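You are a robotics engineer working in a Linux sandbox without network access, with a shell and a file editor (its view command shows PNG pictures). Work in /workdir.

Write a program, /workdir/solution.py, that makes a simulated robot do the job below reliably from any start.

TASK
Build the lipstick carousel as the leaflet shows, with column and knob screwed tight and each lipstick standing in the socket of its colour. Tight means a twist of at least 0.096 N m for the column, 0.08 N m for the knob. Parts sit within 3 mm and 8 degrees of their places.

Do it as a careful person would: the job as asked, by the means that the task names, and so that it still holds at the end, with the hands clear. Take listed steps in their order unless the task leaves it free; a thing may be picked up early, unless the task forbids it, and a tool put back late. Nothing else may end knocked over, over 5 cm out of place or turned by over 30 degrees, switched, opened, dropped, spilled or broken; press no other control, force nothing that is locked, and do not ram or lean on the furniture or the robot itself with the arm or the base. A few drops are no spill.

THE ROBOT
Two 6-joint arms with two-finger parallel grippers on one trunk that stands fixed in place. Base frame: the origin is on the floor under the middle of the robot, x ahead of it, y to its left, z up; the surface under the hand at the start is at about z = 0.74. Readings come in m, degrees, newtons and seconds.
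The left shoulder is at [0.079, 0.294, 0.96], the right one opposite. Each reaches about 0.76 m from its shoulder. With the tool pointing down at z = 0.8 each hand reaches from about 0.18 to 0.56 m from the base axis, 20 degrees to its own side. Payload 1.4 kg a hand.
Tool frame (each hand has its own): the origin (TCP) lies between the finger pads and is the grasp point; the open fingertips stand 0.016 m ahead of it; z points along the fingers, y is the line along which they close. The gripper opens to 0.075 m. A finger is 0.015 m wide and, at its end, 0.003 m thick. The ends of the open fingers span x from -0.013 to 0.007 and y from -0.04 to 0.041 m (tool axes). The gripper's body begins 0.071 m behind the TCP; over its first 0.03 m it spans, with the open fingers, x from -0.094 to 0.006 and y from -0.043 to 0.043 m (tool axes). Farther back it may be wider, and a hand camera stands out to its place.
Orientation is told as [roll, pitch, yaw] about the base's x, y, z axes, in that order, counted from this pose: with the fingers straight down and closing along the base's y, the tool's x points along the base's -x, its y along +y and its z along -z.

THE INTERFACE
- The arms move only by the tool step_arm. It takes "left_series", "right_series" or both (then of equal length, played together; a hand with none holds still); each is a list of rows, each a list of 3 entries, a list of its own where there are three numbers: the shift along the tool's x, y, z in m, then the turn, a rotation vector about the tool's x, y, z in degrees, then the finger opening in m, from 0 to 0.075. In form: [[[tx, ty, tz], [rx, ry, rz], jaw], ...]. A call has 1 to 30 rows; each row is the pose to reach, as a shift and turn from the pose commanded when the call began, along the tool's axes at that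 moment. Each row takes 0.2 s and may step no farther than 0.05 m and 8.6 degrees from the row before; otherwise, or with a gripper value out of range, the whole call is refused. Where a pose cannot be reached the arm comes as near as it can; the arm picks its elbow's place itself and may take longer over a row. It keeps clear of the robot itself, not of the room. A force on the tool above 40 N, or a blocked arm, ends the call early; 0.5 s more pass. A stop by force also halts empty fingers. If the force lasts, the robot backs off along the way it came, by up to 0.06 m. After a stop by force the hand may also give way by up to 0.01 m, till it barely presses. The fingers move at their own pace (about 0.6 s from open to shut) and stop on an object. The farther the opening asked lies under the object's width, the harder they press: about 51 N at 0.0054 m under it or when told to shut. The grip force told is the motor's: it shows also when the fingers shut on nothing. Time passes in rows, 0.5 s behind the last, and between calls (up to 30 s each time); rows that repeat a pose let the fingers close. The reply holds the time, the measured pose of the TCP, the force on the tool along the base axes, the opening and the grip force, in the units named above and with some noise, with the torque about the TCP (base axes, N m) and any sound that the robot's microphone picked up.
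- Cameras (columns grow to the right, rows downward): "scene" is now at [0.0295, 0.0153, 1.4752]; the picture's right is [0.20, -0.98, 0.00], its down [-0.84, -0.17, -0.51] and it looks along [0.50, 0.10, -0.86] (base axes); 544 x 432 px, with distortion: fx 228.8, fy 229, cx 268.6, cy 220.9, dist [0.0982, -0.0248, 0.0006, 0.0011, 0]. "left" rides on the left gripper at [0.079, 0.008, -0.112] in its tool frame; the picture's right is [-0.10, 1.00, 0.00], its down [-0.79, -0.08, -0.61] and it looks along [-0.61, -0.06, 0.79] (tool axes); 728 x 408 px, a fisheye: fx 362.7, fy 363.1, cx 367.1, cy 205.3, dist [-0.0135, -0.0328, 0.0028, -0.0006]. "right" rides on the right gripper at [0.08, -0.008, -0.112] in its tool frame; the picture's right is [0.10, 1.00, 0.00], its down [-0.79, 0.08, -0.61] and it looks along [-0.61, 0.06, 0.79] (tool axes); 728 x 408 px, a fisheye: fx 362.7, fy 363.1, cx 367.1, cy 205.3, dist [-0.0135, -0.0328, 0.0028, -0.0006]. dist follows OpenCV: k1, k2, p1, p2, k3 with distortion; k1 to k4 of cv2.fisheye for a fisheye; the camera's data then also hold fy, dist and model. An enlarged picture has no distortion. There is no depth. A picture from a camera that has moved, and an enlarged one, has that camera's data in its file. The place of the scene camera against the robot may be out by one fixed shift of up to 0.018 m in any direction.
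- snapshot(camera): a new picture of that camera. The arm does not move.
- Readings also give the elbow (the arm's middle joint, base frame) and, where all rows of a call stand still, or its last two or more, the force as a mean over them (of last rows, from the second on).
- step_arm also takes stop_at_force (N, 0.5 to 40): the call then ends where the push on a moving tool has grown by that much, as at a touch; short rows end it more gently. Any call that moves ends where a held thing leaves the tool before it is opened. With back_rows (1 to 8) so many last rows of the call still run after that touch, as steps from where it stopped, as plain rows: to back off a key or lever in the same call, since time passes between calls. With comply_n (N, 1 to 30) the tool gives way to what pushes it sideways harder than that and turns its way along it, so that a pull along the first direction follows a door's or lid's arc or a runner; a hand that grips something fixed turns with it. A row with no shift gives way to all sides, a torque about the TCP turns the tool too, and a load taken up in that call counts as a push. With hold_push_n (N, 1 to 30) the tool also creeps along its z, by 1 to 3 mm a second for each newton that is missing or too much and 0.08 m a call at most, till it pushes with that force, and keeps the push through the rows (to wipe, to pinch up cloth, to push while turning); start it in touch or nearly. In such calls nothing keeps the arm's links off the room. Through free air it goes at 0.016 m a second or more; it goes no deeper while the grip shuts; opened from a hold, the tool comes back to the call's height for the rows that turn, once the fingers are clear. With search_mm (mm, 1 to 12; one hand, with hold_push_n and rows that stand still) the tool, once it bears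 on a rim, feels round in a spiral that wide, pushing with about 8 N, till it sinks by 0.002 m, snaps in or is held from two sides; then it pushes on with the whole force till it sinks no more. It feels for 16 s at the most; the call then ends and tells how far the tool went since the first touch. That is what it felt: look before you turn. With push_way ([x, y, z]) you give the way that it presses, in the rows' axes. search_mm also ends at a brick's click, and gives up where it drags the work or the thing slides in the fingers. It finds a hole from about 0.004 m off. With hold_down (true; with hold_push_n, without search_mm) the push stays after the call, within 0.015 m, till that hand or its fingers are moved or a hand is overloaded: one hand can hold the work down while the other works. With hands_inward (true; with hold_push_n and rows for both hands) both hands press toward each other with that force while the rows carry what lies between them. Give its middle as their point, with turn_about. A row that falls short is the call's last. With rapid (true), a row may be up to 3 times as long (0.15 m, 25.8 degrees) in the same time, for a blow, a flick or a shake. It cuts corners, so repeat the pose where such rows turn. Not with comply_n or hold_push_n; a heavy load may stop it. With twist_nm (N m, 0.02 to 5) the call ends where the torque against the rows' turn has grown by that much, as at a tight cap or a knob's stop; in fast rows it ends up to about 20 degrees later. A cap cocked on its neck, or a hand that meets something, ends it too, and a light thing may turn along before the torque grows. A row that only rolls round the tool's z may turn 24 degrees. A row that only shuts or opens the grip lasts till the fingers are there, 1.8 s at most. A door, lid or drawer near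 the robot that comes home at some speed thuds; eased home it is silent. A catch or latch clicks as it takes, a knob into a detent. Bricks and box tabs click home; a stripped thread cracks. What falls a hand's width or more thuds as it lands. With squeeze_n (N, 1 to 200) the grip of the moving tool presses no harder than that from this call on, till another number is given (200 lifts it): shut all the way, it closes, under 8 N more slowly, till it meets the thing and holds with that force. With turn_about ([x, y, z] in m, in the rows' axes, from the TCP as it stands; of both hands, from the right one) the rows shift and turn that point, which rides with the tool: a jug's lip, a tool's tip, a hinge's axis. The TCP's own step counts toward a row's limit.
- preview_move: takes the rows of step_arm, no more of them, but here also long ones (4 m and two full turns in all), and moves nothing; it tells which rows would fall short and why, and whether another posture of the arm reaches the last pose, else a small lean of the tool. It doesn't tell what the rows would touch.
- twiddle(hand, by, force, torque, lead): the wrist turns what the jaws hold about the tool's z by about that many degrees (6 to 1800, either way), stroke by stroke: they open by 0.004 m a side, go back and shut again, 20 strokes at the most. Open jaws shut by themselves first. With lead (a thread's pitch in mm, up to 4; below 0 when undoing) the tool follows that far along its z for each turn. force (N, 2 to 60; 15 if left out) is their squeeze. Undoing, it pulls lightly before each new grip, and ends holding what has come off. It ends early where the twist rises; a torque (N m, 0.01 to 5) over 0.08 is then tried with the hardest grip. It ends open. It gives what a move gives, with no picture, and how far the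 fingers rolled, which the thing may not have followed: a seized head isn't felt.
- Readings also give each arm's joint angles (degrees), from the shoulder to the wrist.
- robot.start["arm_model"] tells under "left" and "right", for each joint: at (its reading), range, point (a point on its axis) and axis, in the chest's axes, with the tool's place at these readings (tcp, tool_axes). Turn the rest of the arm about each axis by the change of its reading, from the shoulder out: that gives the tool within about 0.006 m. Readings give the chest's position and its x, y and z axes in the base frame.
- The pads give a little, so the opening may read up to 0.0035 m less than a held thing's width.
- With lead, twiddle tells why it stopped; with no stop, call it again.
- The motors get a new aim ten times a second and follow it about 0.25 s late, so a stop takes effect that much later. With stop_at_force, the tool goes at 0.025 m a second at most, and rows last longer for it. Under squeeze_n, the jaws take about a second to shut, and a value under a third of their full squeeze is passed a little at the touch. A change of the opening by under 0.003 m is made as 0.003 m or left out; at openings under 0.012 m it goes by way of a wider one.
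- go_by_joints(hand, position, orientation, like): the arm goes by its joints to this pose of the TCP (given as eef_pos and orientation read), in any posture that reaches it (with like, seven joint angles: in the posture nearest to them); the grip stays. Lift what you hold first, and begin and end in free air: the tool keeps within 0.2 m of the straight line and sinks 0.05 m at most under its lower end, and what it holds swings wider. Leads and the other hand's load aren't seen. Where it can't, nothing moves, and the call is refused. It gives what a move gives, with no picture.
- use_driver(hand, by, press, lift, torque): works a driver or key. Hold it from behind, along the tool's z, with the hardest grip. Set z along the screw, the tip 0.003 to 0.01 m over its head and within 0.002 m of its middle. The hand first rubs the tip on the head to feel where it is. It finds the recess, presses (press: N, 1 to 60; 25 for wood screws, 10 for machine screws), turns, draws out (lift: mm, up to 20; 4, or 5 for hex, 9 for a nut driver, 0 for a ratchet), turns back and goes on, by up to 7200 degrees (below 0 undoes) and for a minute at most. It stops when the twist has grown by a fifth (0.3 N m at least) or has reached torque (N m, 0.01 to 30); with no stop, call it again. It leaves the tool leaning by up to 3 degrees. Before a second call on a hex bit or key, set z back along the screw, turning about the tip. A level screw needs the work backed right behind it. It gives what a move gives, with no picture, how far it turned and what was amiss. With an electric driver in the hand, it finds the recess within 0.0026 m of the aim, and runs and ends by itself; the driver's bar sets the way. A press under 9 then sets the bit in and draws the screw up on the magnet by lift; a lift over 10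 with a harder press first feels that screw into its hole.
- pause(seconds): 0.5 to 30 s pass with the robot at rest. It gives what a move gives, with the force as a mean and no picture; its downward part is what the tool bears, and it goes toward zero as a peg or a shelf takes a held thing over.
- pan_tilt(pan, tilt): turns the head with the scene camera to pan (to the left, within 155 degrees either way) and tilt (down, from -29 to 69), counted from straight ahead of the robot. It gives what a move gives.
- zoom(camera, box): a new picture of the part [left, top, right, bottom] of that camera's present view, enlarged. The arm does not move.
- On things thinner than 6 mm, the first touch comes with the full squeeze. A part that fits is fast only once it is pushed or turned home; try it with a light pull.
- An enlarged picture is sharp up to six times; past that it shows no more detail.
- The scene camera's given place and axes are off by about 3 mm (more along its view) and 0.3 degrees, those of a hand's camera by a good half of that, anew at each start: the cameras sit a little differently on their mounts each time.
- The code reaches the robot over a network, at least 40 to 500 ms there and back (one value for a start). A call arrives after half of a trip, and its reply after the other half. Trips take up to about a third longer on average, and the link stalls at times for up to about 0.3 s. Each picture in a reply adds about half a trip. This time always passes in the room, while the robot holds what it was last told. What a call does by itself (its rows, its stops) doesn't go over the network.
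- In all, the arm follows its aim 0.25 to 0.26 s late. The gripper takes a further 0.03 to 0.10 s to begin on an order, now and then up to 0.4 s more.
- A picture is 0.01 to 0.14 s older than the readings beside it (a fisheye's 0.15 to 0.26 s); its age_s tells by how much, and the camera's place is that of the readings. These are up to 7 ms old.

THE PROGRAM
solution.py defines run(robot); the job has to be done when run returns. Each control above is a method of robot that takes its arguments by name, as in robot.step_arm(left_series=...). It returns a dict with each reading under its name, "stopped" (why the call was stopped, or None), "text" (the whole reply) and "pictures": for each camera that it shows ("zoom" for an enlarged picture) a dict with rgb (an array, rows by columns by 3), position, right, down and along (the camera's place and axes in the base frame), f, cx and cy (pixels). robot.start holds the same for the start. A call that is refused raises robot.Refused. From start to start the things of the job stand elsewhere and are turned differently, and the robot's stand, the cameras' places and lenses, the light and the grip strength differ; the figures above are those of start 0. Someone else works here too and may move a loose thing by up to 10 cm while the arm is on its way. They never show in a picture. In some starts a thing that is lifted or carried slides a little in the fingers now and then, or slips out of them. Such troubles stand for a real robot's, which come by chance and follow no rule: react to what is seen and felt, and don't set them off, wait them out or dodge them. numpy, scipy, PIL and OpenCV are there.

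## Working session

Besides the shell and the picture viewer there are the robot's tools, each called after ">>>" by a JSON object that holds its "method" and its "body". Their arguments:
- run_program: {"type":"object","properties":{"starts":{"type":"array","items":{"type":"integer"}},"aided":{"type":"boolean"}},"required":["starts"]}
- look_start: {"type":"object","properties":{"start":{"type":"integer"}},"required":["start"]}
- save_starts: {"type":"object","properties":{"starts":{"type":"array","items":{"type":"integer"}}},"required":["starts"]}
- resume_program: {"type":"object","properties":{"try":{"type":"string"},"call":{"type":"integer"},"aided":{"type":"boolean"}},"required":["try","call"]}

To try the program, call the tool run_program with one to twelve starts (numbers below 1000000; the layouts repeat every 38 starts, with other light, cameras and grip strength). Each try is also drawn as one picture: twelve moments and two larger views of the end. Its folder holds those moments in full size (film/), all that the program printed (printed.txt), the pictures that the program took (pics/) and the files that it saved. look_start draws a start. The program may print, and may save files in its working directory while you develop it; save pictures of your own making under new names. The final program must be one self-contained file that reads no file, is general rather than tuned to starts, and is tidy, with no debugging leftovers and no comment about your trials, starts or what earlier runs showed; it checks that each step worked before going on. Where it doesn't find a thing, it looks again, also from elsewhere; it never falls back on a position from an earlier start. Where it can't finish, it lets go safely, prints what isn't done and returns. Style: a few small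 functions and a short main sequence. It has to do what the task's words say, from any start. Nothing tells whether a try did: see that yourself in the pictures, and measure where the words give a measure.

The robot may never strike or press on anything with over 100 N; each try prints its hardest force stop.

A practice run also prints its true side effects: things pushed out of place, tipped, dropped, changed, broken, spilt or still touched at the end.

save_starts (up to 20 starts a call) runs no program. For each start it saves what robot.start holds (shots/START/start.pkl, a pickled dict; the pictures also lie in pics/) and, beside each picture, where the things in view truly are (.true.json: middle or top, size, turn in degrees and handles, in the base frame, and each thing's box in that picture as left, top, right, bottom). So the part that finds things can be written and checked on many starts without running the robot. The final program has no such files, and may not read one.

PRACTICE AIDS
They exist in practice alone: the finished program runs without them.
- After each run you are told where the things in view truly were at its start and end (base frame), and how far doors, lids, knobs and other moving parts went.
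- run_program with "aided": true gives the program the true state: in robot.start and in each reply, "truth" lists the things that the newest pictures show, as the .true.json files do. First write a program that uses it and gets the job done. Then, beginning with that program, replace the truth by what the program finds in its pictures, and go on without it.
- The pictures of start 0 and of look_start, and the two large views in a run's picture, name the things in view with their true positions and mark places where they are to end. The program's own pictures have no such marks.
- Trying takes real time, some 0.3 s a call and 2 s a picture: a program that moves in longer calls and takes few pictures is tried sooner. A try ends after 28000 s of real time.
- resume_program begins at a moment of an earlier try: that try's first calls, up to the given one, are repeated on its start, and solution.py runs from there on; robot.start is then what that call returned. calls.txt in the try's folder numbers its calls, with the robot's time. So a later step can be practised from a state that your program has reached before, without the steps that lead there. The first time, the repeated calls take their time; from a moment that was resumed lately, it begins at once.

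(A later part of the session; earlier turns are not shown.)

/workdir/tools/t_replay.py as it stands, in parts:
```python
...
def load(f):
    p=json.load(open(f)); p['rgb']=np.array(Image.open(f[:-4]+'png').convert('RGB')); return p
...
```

View /workdir/view/a.png

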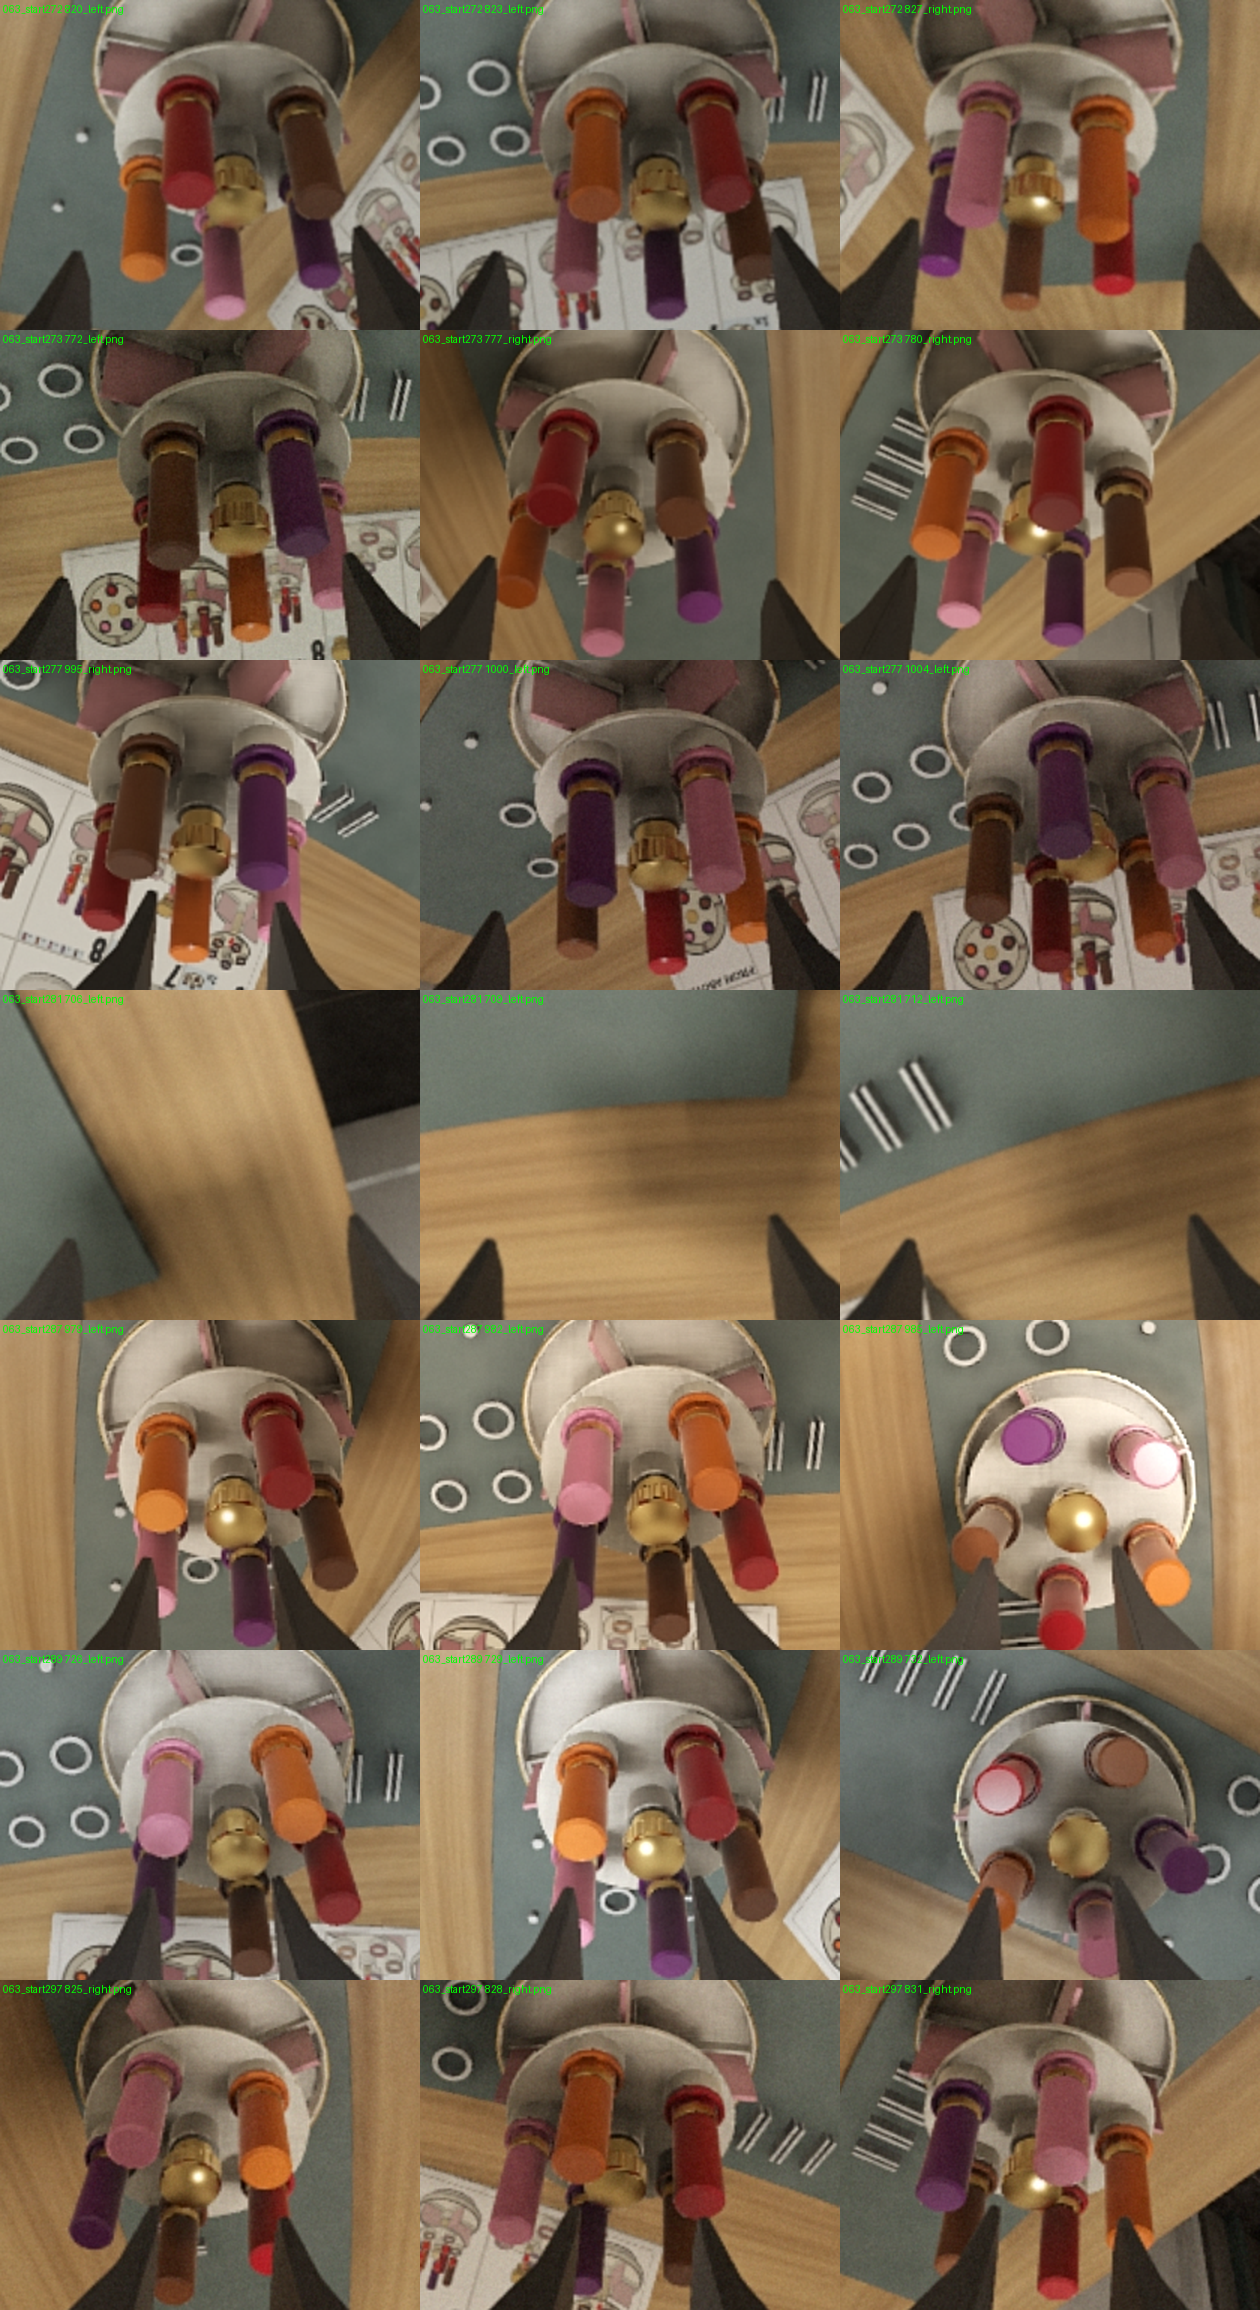

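View /workdir/runs/063_start281/film.png

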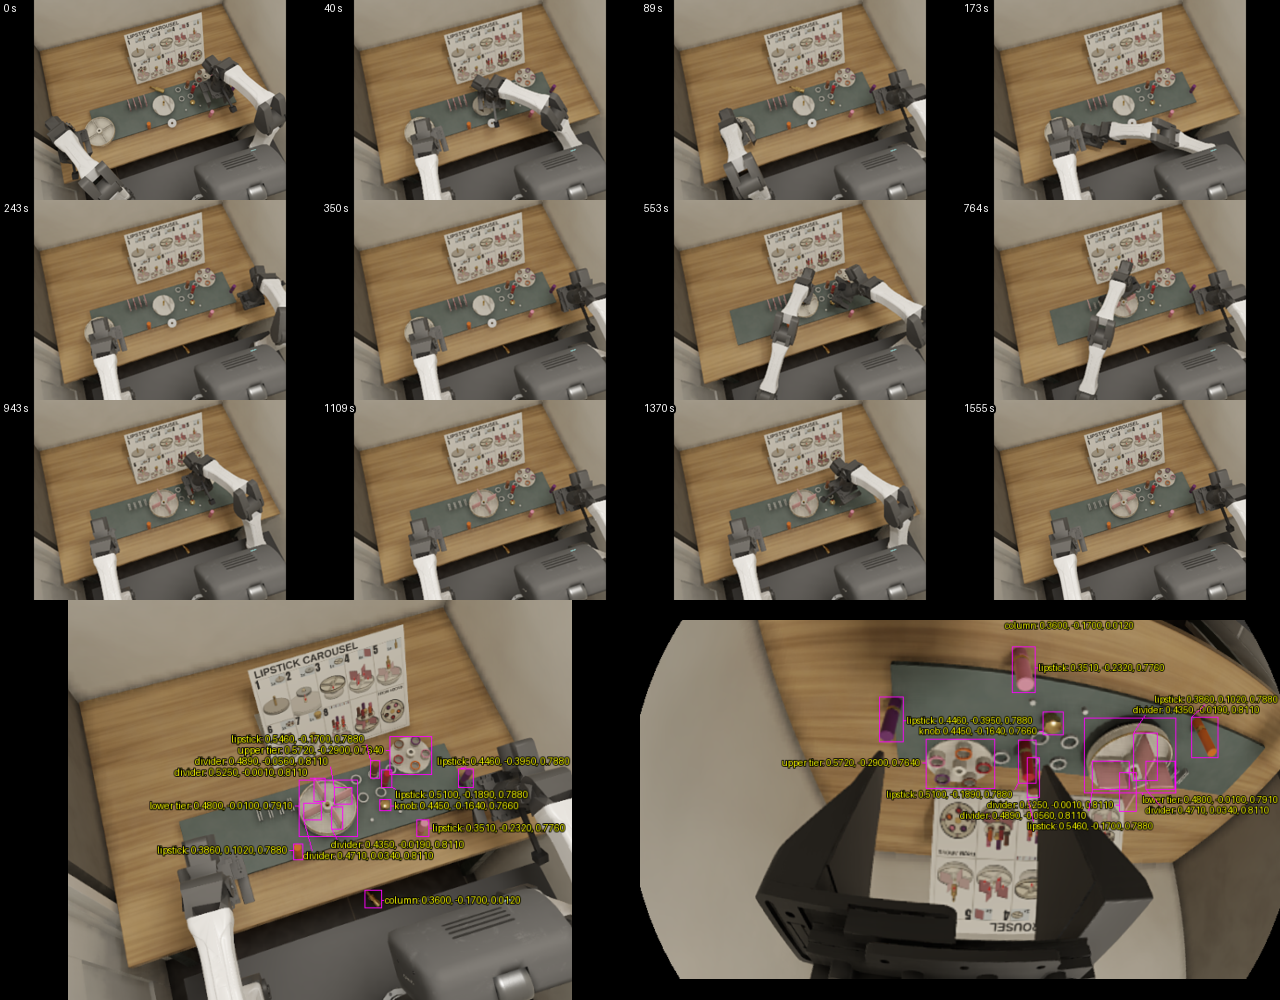

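```bash
cd /workdir && cut -c1-220 runs/063_start281/calls.txt | sed -n 1,110p; ls runs/063_start281/pics | grep png | head -80
```

```text
1 4.7 s step_arm
2 8.2 s step_arm
3 13.8 s step_arm
4 15.0 s pause
5 15.2 s snapshot
6 19.6 s step_arm
7 20.8 s pause
8 21.1 s snapshot
9 27.8 s step_arm
10 32.8 s step_arm
11 34.0 s pause
12 34.2 s snapshot
13 40.3 s step_arm
14 41.5 s pause
15 41.7 s snapshot
16 44.7 s step_arm
17 45.9 s pause
18 46.1 s snapshot
19 50.2 s step_arm
20 51.5 s pause
21 51.7 s snapshot
22 54.8 s step_arm
23 56.0 s pause
24 56.3 s snapshot
25 60.8 s step_arm
26 62.0 s pause
27 62.3 s snapshot
28 64.8 s step_arm
29 66.0 s pause
30 66.2 s snapshot
31 72.2 s step_arm
32 77.4 s step_arm
33 78.6 s pause
34 78.8 s snapshot
35 82.4 s step_arm
36 83.6 s pause
37 83.8 s snapshot
38 87.5 s step_arm
39 88.8 s pause
40 89.0 s snapshot
41 93.8 s step_arm
42 95.0 s pause
43 95.2 s snapshot
44 97.8 s step_arm
45 99.0 s pause
46 99.2 s snapshot
47 134.9 s step_arm
48 141.2 s step_arm
49 142.5 s pause
50 143.7 s pause
51 143.9 s snapshot
52 146.2 s step_arm
53 148.0 s step_arm
54 149.9 s step_arm
55 152.1 s step_arm
56 158.0 s step_arm
57 163.4 s step_arm
58 164.7 s pause
59 164.9 s snapshot
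60 166.3 s pause
61 166.5 s snapshot
62 173.0 s step_arm
63 182.9 s step_arm
64 188.4 s step_arm
65 194.5 s step_arm
66 195.7 s pause
67 195.9 s snapshot
68 197.4 s pause
69 197.6 s snapshot
70 200.3 s step_arm
71 201.8 s step_arm
72 203.7 s step_arm
73 205.3 s step_arm
74 207.4 s step_arm
75 208.6 s pause
76 208.9 s snapshot
77 210.4 s pause
78 210.6 s snapshot
79 218.4 s step_arm
80 222.6 s step_arm
81 223.8 s pause
82 224.0 s snapshot
83 228.5 s step_arm
84 229.8 s pause
85 230.0 s snapshot
86 235.1 s step_arm
87 236.4 s pause
88 236.6 s snapshot
89 241.7 s step_arm
90 243.0 s pause
91 243.2 s snapshot
92 251.2 s step_arm
93 252.4 s pause
94 252.6 s snapshot
95 260.2 s step_arm
96 261.5 s pause
97 261.7 s snapshot
98 267.9 s step_arm
99 269.2 s pause
100 269.4 s snapshot
101 278.0 s step_arm
102 279.3 s pause
103 279.5 s snapshot
104 283.4 s step_arm
105 284.7 s pause
106 284.9 s snapshot
107 288.1 s step_arm
108 289.3 s pause
109 289.5 s snapshot
110 294.1 s step_arm
000_left.png
000_right.png
000_scene.png
007_left.png
011_left.png
017_right.png
021_right.png
025_right.png
029_right.png
032_right.png
036_right.png
040_right.png
046_left.png
050_left.png
054_left.png
058_left.png
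061_left.png
068_right.png
078_left.png
080_right.png
089_left.png
091_right.png
099_left.png
101_right.png
106_right.png
109_right.png
113_right.png
117_right.png
120_right.png
124_right.png
127_right.png
131_right.png
134_right.png
137_right.png
141_right.png
144_right.png
149_left.png
152_left.png
155_left.png
159_left.png
162_left.png
167_right.png
170_right.png
174_right.png
177_right.png
180_right.png
184_right.png
189_left.png
192_left.png
195_left.png
198_left.png
202_left.png
206_right.png
211_right.png
220_left.png
222_right.png
234_left.png
237_right.png
241_left.png
251_right.png
253_left.png
266_right.png
268_left.png
272_left.png
282_right.png
284_left.png
300_right.png
302_left.png
306_left.png
317_right.png
319_left.png
338_right.png
340_left.png
344_left.png
354_right.png
356_left.png
371_right.png
373_left.png
378_left.png
387_right.png
```

```bash
cd /workdir && python - <<'E'
from PIL import Image, ImageDraw
names=['068_right','078_left','080_right','089_left','091_right','099_left','101_right','106_right']
W,H=728,408
im=Image.new('RGB',(W*2,H*4))
for i,n in enumerate(names):
    p=Image.open(f'runs/063_start281/pics/{n}.png').convert('RGB')
    ImageDraw.Draw(p).text((5,5),n,fill=(0,255,0))
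    im.paste(p,((i%2)*W,(i//2)*H))
im.save('view/a.png')
import json
for n in names:
    d=json.load(open(f'runs/063_start281/pics/{n}.json'))
    print(n,{k:d[k] for k in ('position','along')})
E
cat src/80_main.py; wc -l src/*
```

```text
068_right {'position': [0.4777, -0.1411, 0.8911], 'along': [0.523, 0.7279, -0.4433]}
078_left {'position': [0.1888, 0.4819, 0.9299], 'along': [0.4241, -0.8765, -0.2281]}
080_right {'position': [0.2579, 0.0851, 0.8669], 'along': [0.3766, 0.8113, -0.4472]}
089_left {'position': [0.131, -0.0308, 0.9518], 'along': [0.392, -0.8839, -0.2551]}
091_right {'position': [0.2922, -0.3615, 0.9897], 'along': [0.1275, 0.0473, -0.9907]}
099_left {'position': [0.1309, -0.0311, 0.9517], 'along': [0.3919, -0.884, -0.2549]}
101_right {'position': [0.2782, -0.3866, 0.9963], 'along': [0.0989, 0.0367, -0.9945]}
106_right {'position': [0.3396, -0.2339, 1.0152], 'along': [-0.0668, -0.6462, -0.7603]}
# ---------------------------------------------------------------- the job

def bring(bench, part, move, seat=None):
    """Carries out a move to a seat, or else to a station. Returns whether there was a move."""
    if move:
        take(bench, part, move)
        put(bench, move.arm, seat or Seat(GROUND, part.kind.alike(move.goal)), move.goal)
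    return bool(move)


def hand_over(bench, divider, seat):
    """Brings a fallen divider into a seat by way of both hands. Returns whether there was a way."""
    first, second = best_handover(bench, divider, seat) or (None, None)
    if first:
        giver = first.arm
        take(bench, divider, first, 4 * MM)
        bench.travel(giver, first.goal @ giver.grip)
        see_grip(bench, giver, [bench.look(giver)])
        divider.flat = False
        bring(bench, divider, second._replace(start=giver.held @ inv(first.goal) @ second.start), seat)
    return bool(first)


def advance(bench, part):
    """Brings a part into its seat, or to a station for a new grip. Returns whether there was a way."""
    seat, grips = seat_for(bench, part), takeable(bench, part)
    move = best_move(bench, part, seat, grips)
    if part.kind is DIVIDER:
        return bring(bench, part, move, seat) or hand_over(bench, part, seat)
    detour = (not move or move.merit < -DETOUR - 0.5) and best_detour(bench, part, seat, grips)
    if detour and (not move or detour.merit > move.merit):
        return bring(bench, part, detour)
    return bring(bench, part, move, seat)


def move_aside(bench, part):
    """Brings a part to a station from which it can get to its seat. Returns whether there was a way."""
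    if part.kind is DIVIDER:
        return False
    return bring(bench, part, best_detour(bench, part, seat_for(bench, part), takeable(bench, part)))


def make_room(bench, parts):
    """Moves newly found parts aside, other than these, that would be in the carousel's way."""
    for part in bench.parts:
        if part.new and part.state == "loose" and part not in parts and part.kind not in (RING, LOWER_TIER, DIVIDER):
            if in_the_way(bench, part):
                move_aside(bench, part)
            part.new = False


def unseated(bench, parts):
    """Those of the parts that are not in their seats; the others count as built in from now on."""
    for part in parts:
        if part.state == "loose" and seat_for(bench, part).has(part):
            place = seat_for(bench, part).nearest(part.pose)
            part.state, part.pose = "built", frame(Z, place[:3, 3], part.pose[:3, 0])
    return [part for part in parts if part.state != "built"]


def build_in(bench, *parts):
    """Brings parts into their seats, in any order; a part that hinders them is moved aside."""
    for _ in range(7 * len(parts)):
        find_lost(bench)
        make_room(bench, parts)
        left = unseated(bench, parts)
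        loose = [part for part in left if part.state == "loose"]
        if not left:
            return
        hinder = [other for other in bench.parts_that_are("loose")
                  if any(0 < norm(other.middle - part.middle) < part.kind.size + other.kind.size for part in loose)]
        if not any(step(bench, part) for step, some in ((advance, loose), (move_aside, hinder), (drag_nearer, loose))
                   for part in some):
            break
    for part in bench.parts_that_are("loose"):
        part.state = "lost" if part in parts else "loose"
    raise Trouble(f"the {left[0].kind.name} is {'out of reach' if loose else 'not to be found'}")


def check(bench, *parts):
    """Looks at the carousel from all round, and puts back those of the parts that have left their seats."""
    views = []
    for _ in range(3):
        views.append(bench.look_at(np.mean([part.middle for part in parts], 0), None, 0.25, views))
    follow_carousel(bench, views)
    for part in parts:
        if part.state == "built":
            with contextlib.suppress(Trouble):
                see_part(bench, part, views, 0.7 * MM, 0.5)
            unseated(bench, [part])
    build_in(bench, *parts)


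def free_hands(bench):
    """Empties both hands; a part that has left the fingers is lost."""
    for arm in bench.arms:
        if arm.part:
            arm.part.state, arm.part.pose, arm.part.flat = "held" if arm.holds() else "lost", arm.held, False
        if arm.opening == 0 and not (arm.part and arm.holds()):
            let_go(arm)
    for arm in bench.arms:
        if arm.part:
            set_down(bench, arm)


def insist(bench, step, *parts):
    """Does a step; after trouble it frees the hands, finds what is lost and tries again."""
    for attempts_left in range(7 + 2 * len(parts), -1, -1):
        try:
            free_hands(bench)
            find_lost(bench)
            return step(bench, *parts)
        except bench.mishaps:
            if not attempts_left:
                raise
            for part in bench.parts_that_are("missing"):
                part.state = "lost" if part in parts and part.misses < 4 else "missing"


def steps_for(bench):
    """The leaflet's steps in their order."""
    ring, lower, upper, column, knob = map(bench.part, (RING, LOWER_TIER, UPPER_TIER, COLUMN, KNOB))
    dividers, lipsticks = bench.parts[:4], list(map(bench.part, LIPSTICKS))
    return [(build_in, ring), (build_in, lower), (build_in, *dividers), (check, *dividers),
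            (build_in, column), (screw, column), (build_in, upper), (build_in, knob), (screw, knob),
            (read_collars,), (build_in, *lipsticks), (check, *lipsticks)]


def run(robot):
    """Works through the leaflet, and ends with both hands empty and clear."""
    bench = Bench(robot)
    steps = steps_for(bench)
    try:
        bench.find_own_place()
        while steps:
            insist(bench, *steps[0])
            steps.pop(0)
    except bench.mishaps as trouble:
        left = [f"{step.__name__.replace('_', ' ')} {part.kind.name}"
                for step, *parts in steps if step in (build_in, screw) for part in parts
                if step is screw or part.state != "built"]
        print(f"Stopped because {trouble}. Not done: {', '.join(left) or 'the last check'}.")
    for order in (1, -1, 1):
        with contextlib.suppress(*bench.mishaps):
            free_hands(bench)
            for arm in bench.arms[::order]:
                bench.park(arm)
   124 src/10_geometry.py
   173 src/20_shapes.py
   112 src/25_parts.py
   296 src/30_vision.py
   248 src/35_finding.py
    56 src/40_gripper.py
   104 src/45_kinematics.py
   232 src/50_arm.py
   138 src/55_grips.py
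   174 src/60_bench.py
   179 src/65_search.py
   197 src/68_planning.py
   254 src/70_handling.py
   147 src/80_main.py
  2434 total
```

View /workdir/view/a.png

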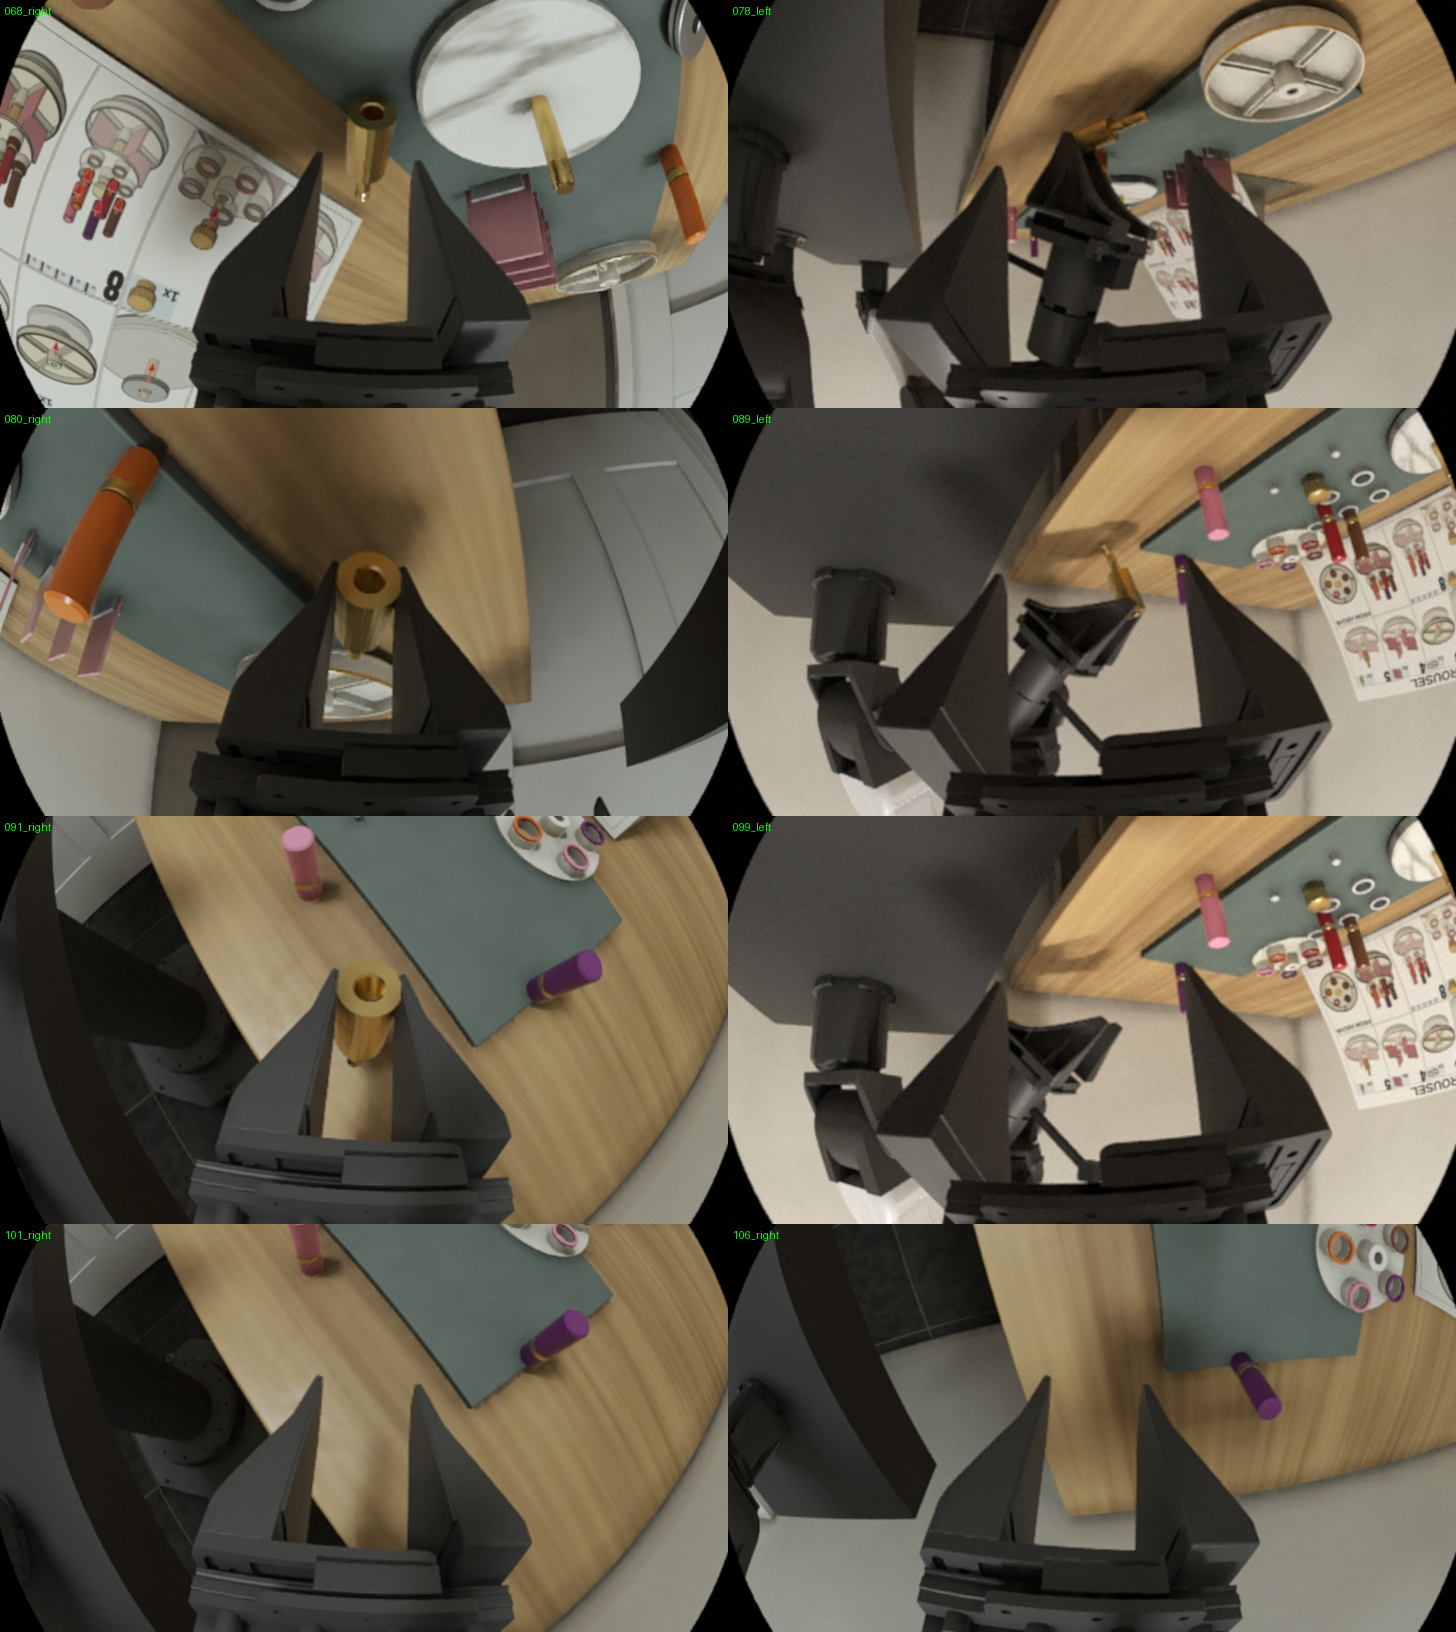

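```bash
cd /workdir && cat src/70_handling.py
```

```text
# ---------------------------------------------------------------- taking, putting and screwing

SQUEEZE = 40
FIRM = 0.15


def pinch(arm, squeeze):
    """Shuts the fingers, and checks that they have stopped at the width expected."""
    arm.jaws(0, squeeze_n=squeeze)
    if not -min(3.5 * MM, 0.7 * arm.span) < arm.width - arm.span < 3 * MM:
        raise Trouble("the fingers did not find the part")


def lift(bench, arm):
    """Lifts what the hand has just pinched, well clear of the post; a divider is first righted in its slot."""
    held = arm.held
    if arm.part.kind is DIVIDER and held[2, 2] > np.cos(10 * DEG):
        held = frame(Z, carry(held, 5 * MM * Z), held[:3, 0]) @ shift(z=-5 * MM)
    on_post = norm((held - bench.part(FOOT).pose)[:2, 3]) < 15 * MM and held[2, 3] < 0.12
    tool, lifted = held @ arm.grip, shift(z=LIFT * (2 if on_post else 1)) @ held @ arm.grip
    arm.drive([*between(arm.tool, tool, 2 * MM, 2 * DEG), *between(tool, lifted, 8 * MM)])


def approach(bench, arm, part, grip):
    """Looks at a part from close by, and brings the fingers up to it. From then on it may be anywhere."""
    arm.opening = arm.span + SPARE
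    arm.attempts.append(part.pose @ grip)
    bench.travel(arm, part.pose @ grip @ BACK)
    see_part(bench, part, [bench.look(arm)], 1.5 * MM)
    if arm.miss(part.pose @ grip @ BACK) > 9 * MM or bench.parts_that_are("lost"):
        raise Trouble("things have moved")
    part.state = "lost"
    arm.move(part.pose @ grip @ shift(z=-22 * MM), 10 * MM)


def drag_nearer(bench, part):
    """Drags the lower tier by its rim to where its hub can be reached. Returns whether there was a way."""
    pull = part.kind is LOWER_TIER and part.flat and best_pull(bench, part)
    if pull:
        arm, way = pull
        arm.span = 0
        approach(bench, arm, part, way[0])
        for tool in part.pose @ np.array([way[0], *way, way[-2], shift(z=LIFT) @ way[-2]]):
            arm.move(tool, 6 * MM)
        part.pose = part.pose @ way[-2] @ inv(way[0])
    return bool(pull)


def take(bench, part, move, deeper=0.0):
    """Pinches a part and lifts it; the other hand lets go of it if it has it."""
    arm, arm.span, part.pose = move.arm, move.grip["width"], move.start
    approach(bench, arm, part, move.grip["tool"])
    grip = move.grip["tool"] @ shift(z=deeper)
    arm.move(part.pose @ grip, 6 * MM, touch=deeper > 0)
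    if not deeper and arm.miss(part.pose @ grip) > 1.2 * MM:
        arm.move(part.pose @ grip)
    pinch(arm, SQUEEZE)
    off = gap(HERE, inv(part.pose @ grip) @ arm.tool)
    arm.grip = grip @ pose(off[:3] * Y, off[3:] * (X + Z))
    arm.part, arm.source, part.state = part, arm.tool, "held"
    if bench.other(arm).part:
        let_go(bench.other(arm))
    lift(bench, arm)
    arm.attempts.clear()


def touch_down(arm, tool, drops):
    """Lowers the tool step by step from a pose till it falls behind. Returns how far it has sunk."""
    for drop in drops:
        arm.drive([shift(z=-drop) @ tool], touch=True)
        sunk = (tool - arm.tool)[2, 3]
        if sunk < drop - 2.2 * MM:
            break
    return sunk


def feel_in(arm, mouth, depth, ways):
    """Dabs the held part on and round the mouth of its seat, given as a pose of the tool, till it
    slips in. ways are the two level directions in which to try.

    A shallow seat is told from its rim by first touching down beside it.
    """
    beside = pose(at=6.5 * MM * unit(np.cross(Z, (mouth - arm.shoulder)[:3, 3])) * (depth < 7 * MM)) @ mouth
    for height in (11, 7.5, 4):
        arm.move(shift(z=height * MM) @ beside, 6 * MM)
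    rim = touch_down(arm, beside, np.arange(1.5, 9, 1.5) * MM) if depth < 7 * MM else 0
    row = np.arange(-10, 1)
    stir = 1.8 * MM * np.sin(2 * np.pi * row[:, None] / [5, 7])
    sunk = rim + np.interp(row, [-10, -8, 0], [-4.5, -1, 3]) * MM
    for aside in np.vstack([[0, 0], 1.5 * MM * circle(5)[[0, 2, 4, 1, 3], :2], 3 * MM * circle(3)[:, :2]]):
        lifted = shift(z=3 * MM) @ arm.tool
        arm.drive([lifted, *pose(at=(aside + stir) @ ways - np.outer(sunk, Z)) @ mouth], rest=0, touch=True)
        drops = rim + np.arange(4.5 * MM, min(depth + 3.5 * MM, 8 * MM), 3 * MM)
        if touch_down(arm, pose(at=aside @ ways) @ mouth, drops) > rim + min(0.55 * depth, 5 * MM):
            off = (arm.tool - mouth)[:3, 3] @ ways.T @ ways - rim * Z
            arm.grip = inv(pose(at=-off) @ arm.held) @ arm.tool
            return True
    return False


def slip_in(arm, goal, depth):
    """Starts a round part into its seat from straight above."""
    return feel_in(arm, shift(z=depth) @ goal @ arm.grip, depth, np.array([X, Y]))


def tip_in(arm, goal, depth):
    """Sets one corner of the held divider into its slot, draws it to the slot's end and rights it."""
    def tipped(end, inward, sunk, angle, aside=0.0):
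        corner = shift(end * (25 - inward) * MM, aside, depth - sunk * MM)
        return goal @ corner @ spin(Y, end * angle * DEG) @ shift(-end * 25 * MM) @ arm.grip

    ends = np.array([-1, 1])
    end = ends[np.argmax(np.minimum(arm.reach(tipped(ends, 5, 0, 10)), 3 * DEG) + ends * arm.grip[0, 3] / 10)]
    if not feel_in(arm, tipped(end, 5, 0, 10), depth, np.array([goal[:3, 1], 0 * Y])):
        return False
    row = np.arange(-21, 1)
    inward, angle = np.interp(row, [-21, -17, -4, 0], [5, -3, -3, 0]), np.interp(row, [-16, -4], [10, 0])
    arm.drive(tipped(end, inward, 6, angle, 1.2 * MM * np.sin(2 * np.pi * row / 5)), rest=0, touch=True)
    return touch_down(arm, tipped(end, 0, 0, 0), [6 * MM, 8.5 * MM]) > 5.5 * MM


def let_go(arm):
    """Lets a part come to rest between the barely opened fingers, then draws the hand back."""
    width, arm.part = arm.width + 1 * MM, None
    arm.jaws(width + 3 * MM, rest=5)
    arm.jaws(width + SPARE)
    arm.move(arm.tool @ BACK, 10 * MM)


def enter(bench, arm, seat, goal):
    """Lines the held part up over a seat and starts it in. Returns the place, and the arms that look on."""
    def above():
        return shift(z=seat.rise) @ goal @ arm.grip

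    for attempt in range(6):
        if arm.miss(above()) > 4 * MM:
            bench.travel(arm, above())
        views = bench.watch(arm, seat.rise) + [bench.look(arm)]
        if attempt and arm.part.kind in TIGHT and carousel_hangs(bench, views, seat.rise):
            return goal, [view.arm for view in views]
        follow_carousel(bench, views)
        see_grip(bench, arm, views)
        goal, lost = seat.nearest(goal), bench.parts_that_are("lost")
        find_lost(bench)
        if lost or attempt % 2:
            bench.park(bench.other(arm))
            views = views[-1:]
        if lost or arm.miss(above()) > 5 * MM:
            goal = best_place(bench, arm, seat, goal)
            if goal is None:
                break
        if not lost and arm.miss(above()) < 9 * MM:
            if not seat.depth:
                arm.move(shift(z=8 * MM) @ goal @ arm.grip, 6 * MM)
            if not seat.depth or (tip_in if arm.part.kind is DIVIDER else slip_in)(arm, goal, seat.depth):
                return goal, [view.arm for view in views]
            arm.move(above(), 6 * MM)
    raise Trouble(f"the {arm.part.kind.name} does not go in")


def put(bench, arm, seat, goal):
    """Brings the held part into a seat, lets go of it and sees where it has come to rest."""
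    part = arm.part
    goal, lookers = enter(bench, arm, seat, goal)
    arm.move(goal @ arm.grip, 4 * MM, touch=True)
    part.state, part.pose, part.flat = "loose", goal, not seat.depth
    let_go(arm)
    views = [bench.look(looker) for looker in lookers]
    if seat.depth and len(views) == 1:
        views.append(bench.look_at(part.middle, None, 0.22, views))
    follow_carousel(bench, views)
    part.pose = seat.nearest(goal)
    if see_part(bench, part, views, 0.7 * MM, 0) < 0.6:
        part.pose = seat.nearest(goal)
        see_part(bench, part, views + [bench.look_at(part.middle, None, 0.22, views)], 0.7 * MM)


def put_back(bench, arm):
    """Lets go of the held part over the place where it was taken, as low as it will go."""
    tools = shift(z=np.arange(0.1, -0.25, -1 * MM)) @ arm.source
    tool = tools[np.argmax(room_for(arm.balls(), tools, bench.things()) < 0)]
    bench.travel(arm, shift(z=LIFT) @ tool)
    arm.move(tool, 6 * MM)
    arm.part.state, arm.part.pose = "lost", arm.held
    let_go(arm)


def set_down(bench, arm):
    """Puts a held divider back in the rack, or else the held part on a free spot, from as low as can be."""
    part, arm.span = arm.part, arm.width + 1 * MM
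    if room_for(part.kind.skin, arm.held, bench.things()) < 10 * MM:
        lift(bench, arm)
    if part.kind is DIVIDER:
        rack = free_slots(bench, part, GROUND, shift(*np.transpose(RACK) * MM), 12 * MM)
        goal = best_place(bench, arm, rack)
        with contextlib.suppress(Trouble):
            if goal is not None:
                return put(bench, arm, rack, goal)
    if not arm.holds():
        raise Trouble(f"the {part.kind.name} has not been set down")
    spots = np.reshape([part.kind.alike(T) for T in stations(bench, part)], (-1, 4, 4))
    for drop in (0, 4, 10, 20, 40):
        goal = best_place(bench, arm, Seat(GROUND, shift(z=drop * MM) @ spots))
        if goal is not None:
            return put(bench, arm, Seat(GROUND, part.kind.alike(goal)), goal)
    return put_back(bench, arm)


def turn(arm, way, squeeze, press):
    """Pinches at the first of these poses, turns through them pressing down, and goes back open.

    Returns the twist that the part put up at the end.
    """
    arm.settle(way[0], 1.5 * MM)
    pinch(arm, squeeze)
    sunk = np.minimum(np.arange(1, len(way) + 1) * 1.5 * MM, press)
    arm.drive(shift(z=-sunk) @ way, rest=0, touch=True)
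    loaded = arm.twist
    arm.jaws(arm.span + SPARE)
    twist = loaded - arm.twist
    arm.drive(way[::-1])
    return twist


def wind_down(arm, part, way, rows):
    """Turns a part by so many rows of a way, with a grip that slips at the thread's end."""
    while rows > 0:
        steps = min(len(way) - 1, max(int(rows), 4))
        turn(arm, part.pose @ way[:steps + 1], 15, 2 * MM)
        sunk = min(PITCH * steps / ROWS_A_TURN, part.pose[2, 3] - TIGHT[part.kind])
        part.pose, rows = shift(z=-sunk) @ part.pose, rows - steps


def screw(bench, part):
    """Turns a part down its thread, then firmly till it is tight."""
    arm, arm.span, way = best_stroke(bench, part)
    arm.opening = arm.span + SPARE
    bench.travel(arm, part.pose @ way[0] @ BACK)
    follow_carousel(bench, [bench.look(arm)])
    rows = ROWS_A_TURN * (part.pose[2, 3] - TIGHT[part.kind]) / PITCH
    for squeeze in (40, 40, 45, 50, 55):
        wind_down(arm, part, way, rows + ROWS_A_TURN / 6)
        twist, rows = turn(arm, part.pose @ between(way[0], way[2], 1, 1.5 * DEG), squeeze, 4 * MM), ROWS_A_TURN / 4
        if twist > FIRM:
            break
    arm.move(arm.tool @ BACK, 10 * MM)
    views = [bench.look(arm)]
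    follow_carousel(bench, views)
    doubt = spread(0.3 * DEG, [0.5 * MM, 0.5 * MM, 3 * MM])
    fit = Fit(part.kind.shape, part.pose, doubt, views, bench.things(part), slop=0.25 * MM)
    proud = fit.pose[2, 3] - TIGHT[part.kind]
    if twist < FIRM or proud > 3 * MM:
        part.pose = shift(z=max(proud, 0)) @ part.pose
        raise Trouble(f"the {part.kind.name} is not tight")
```

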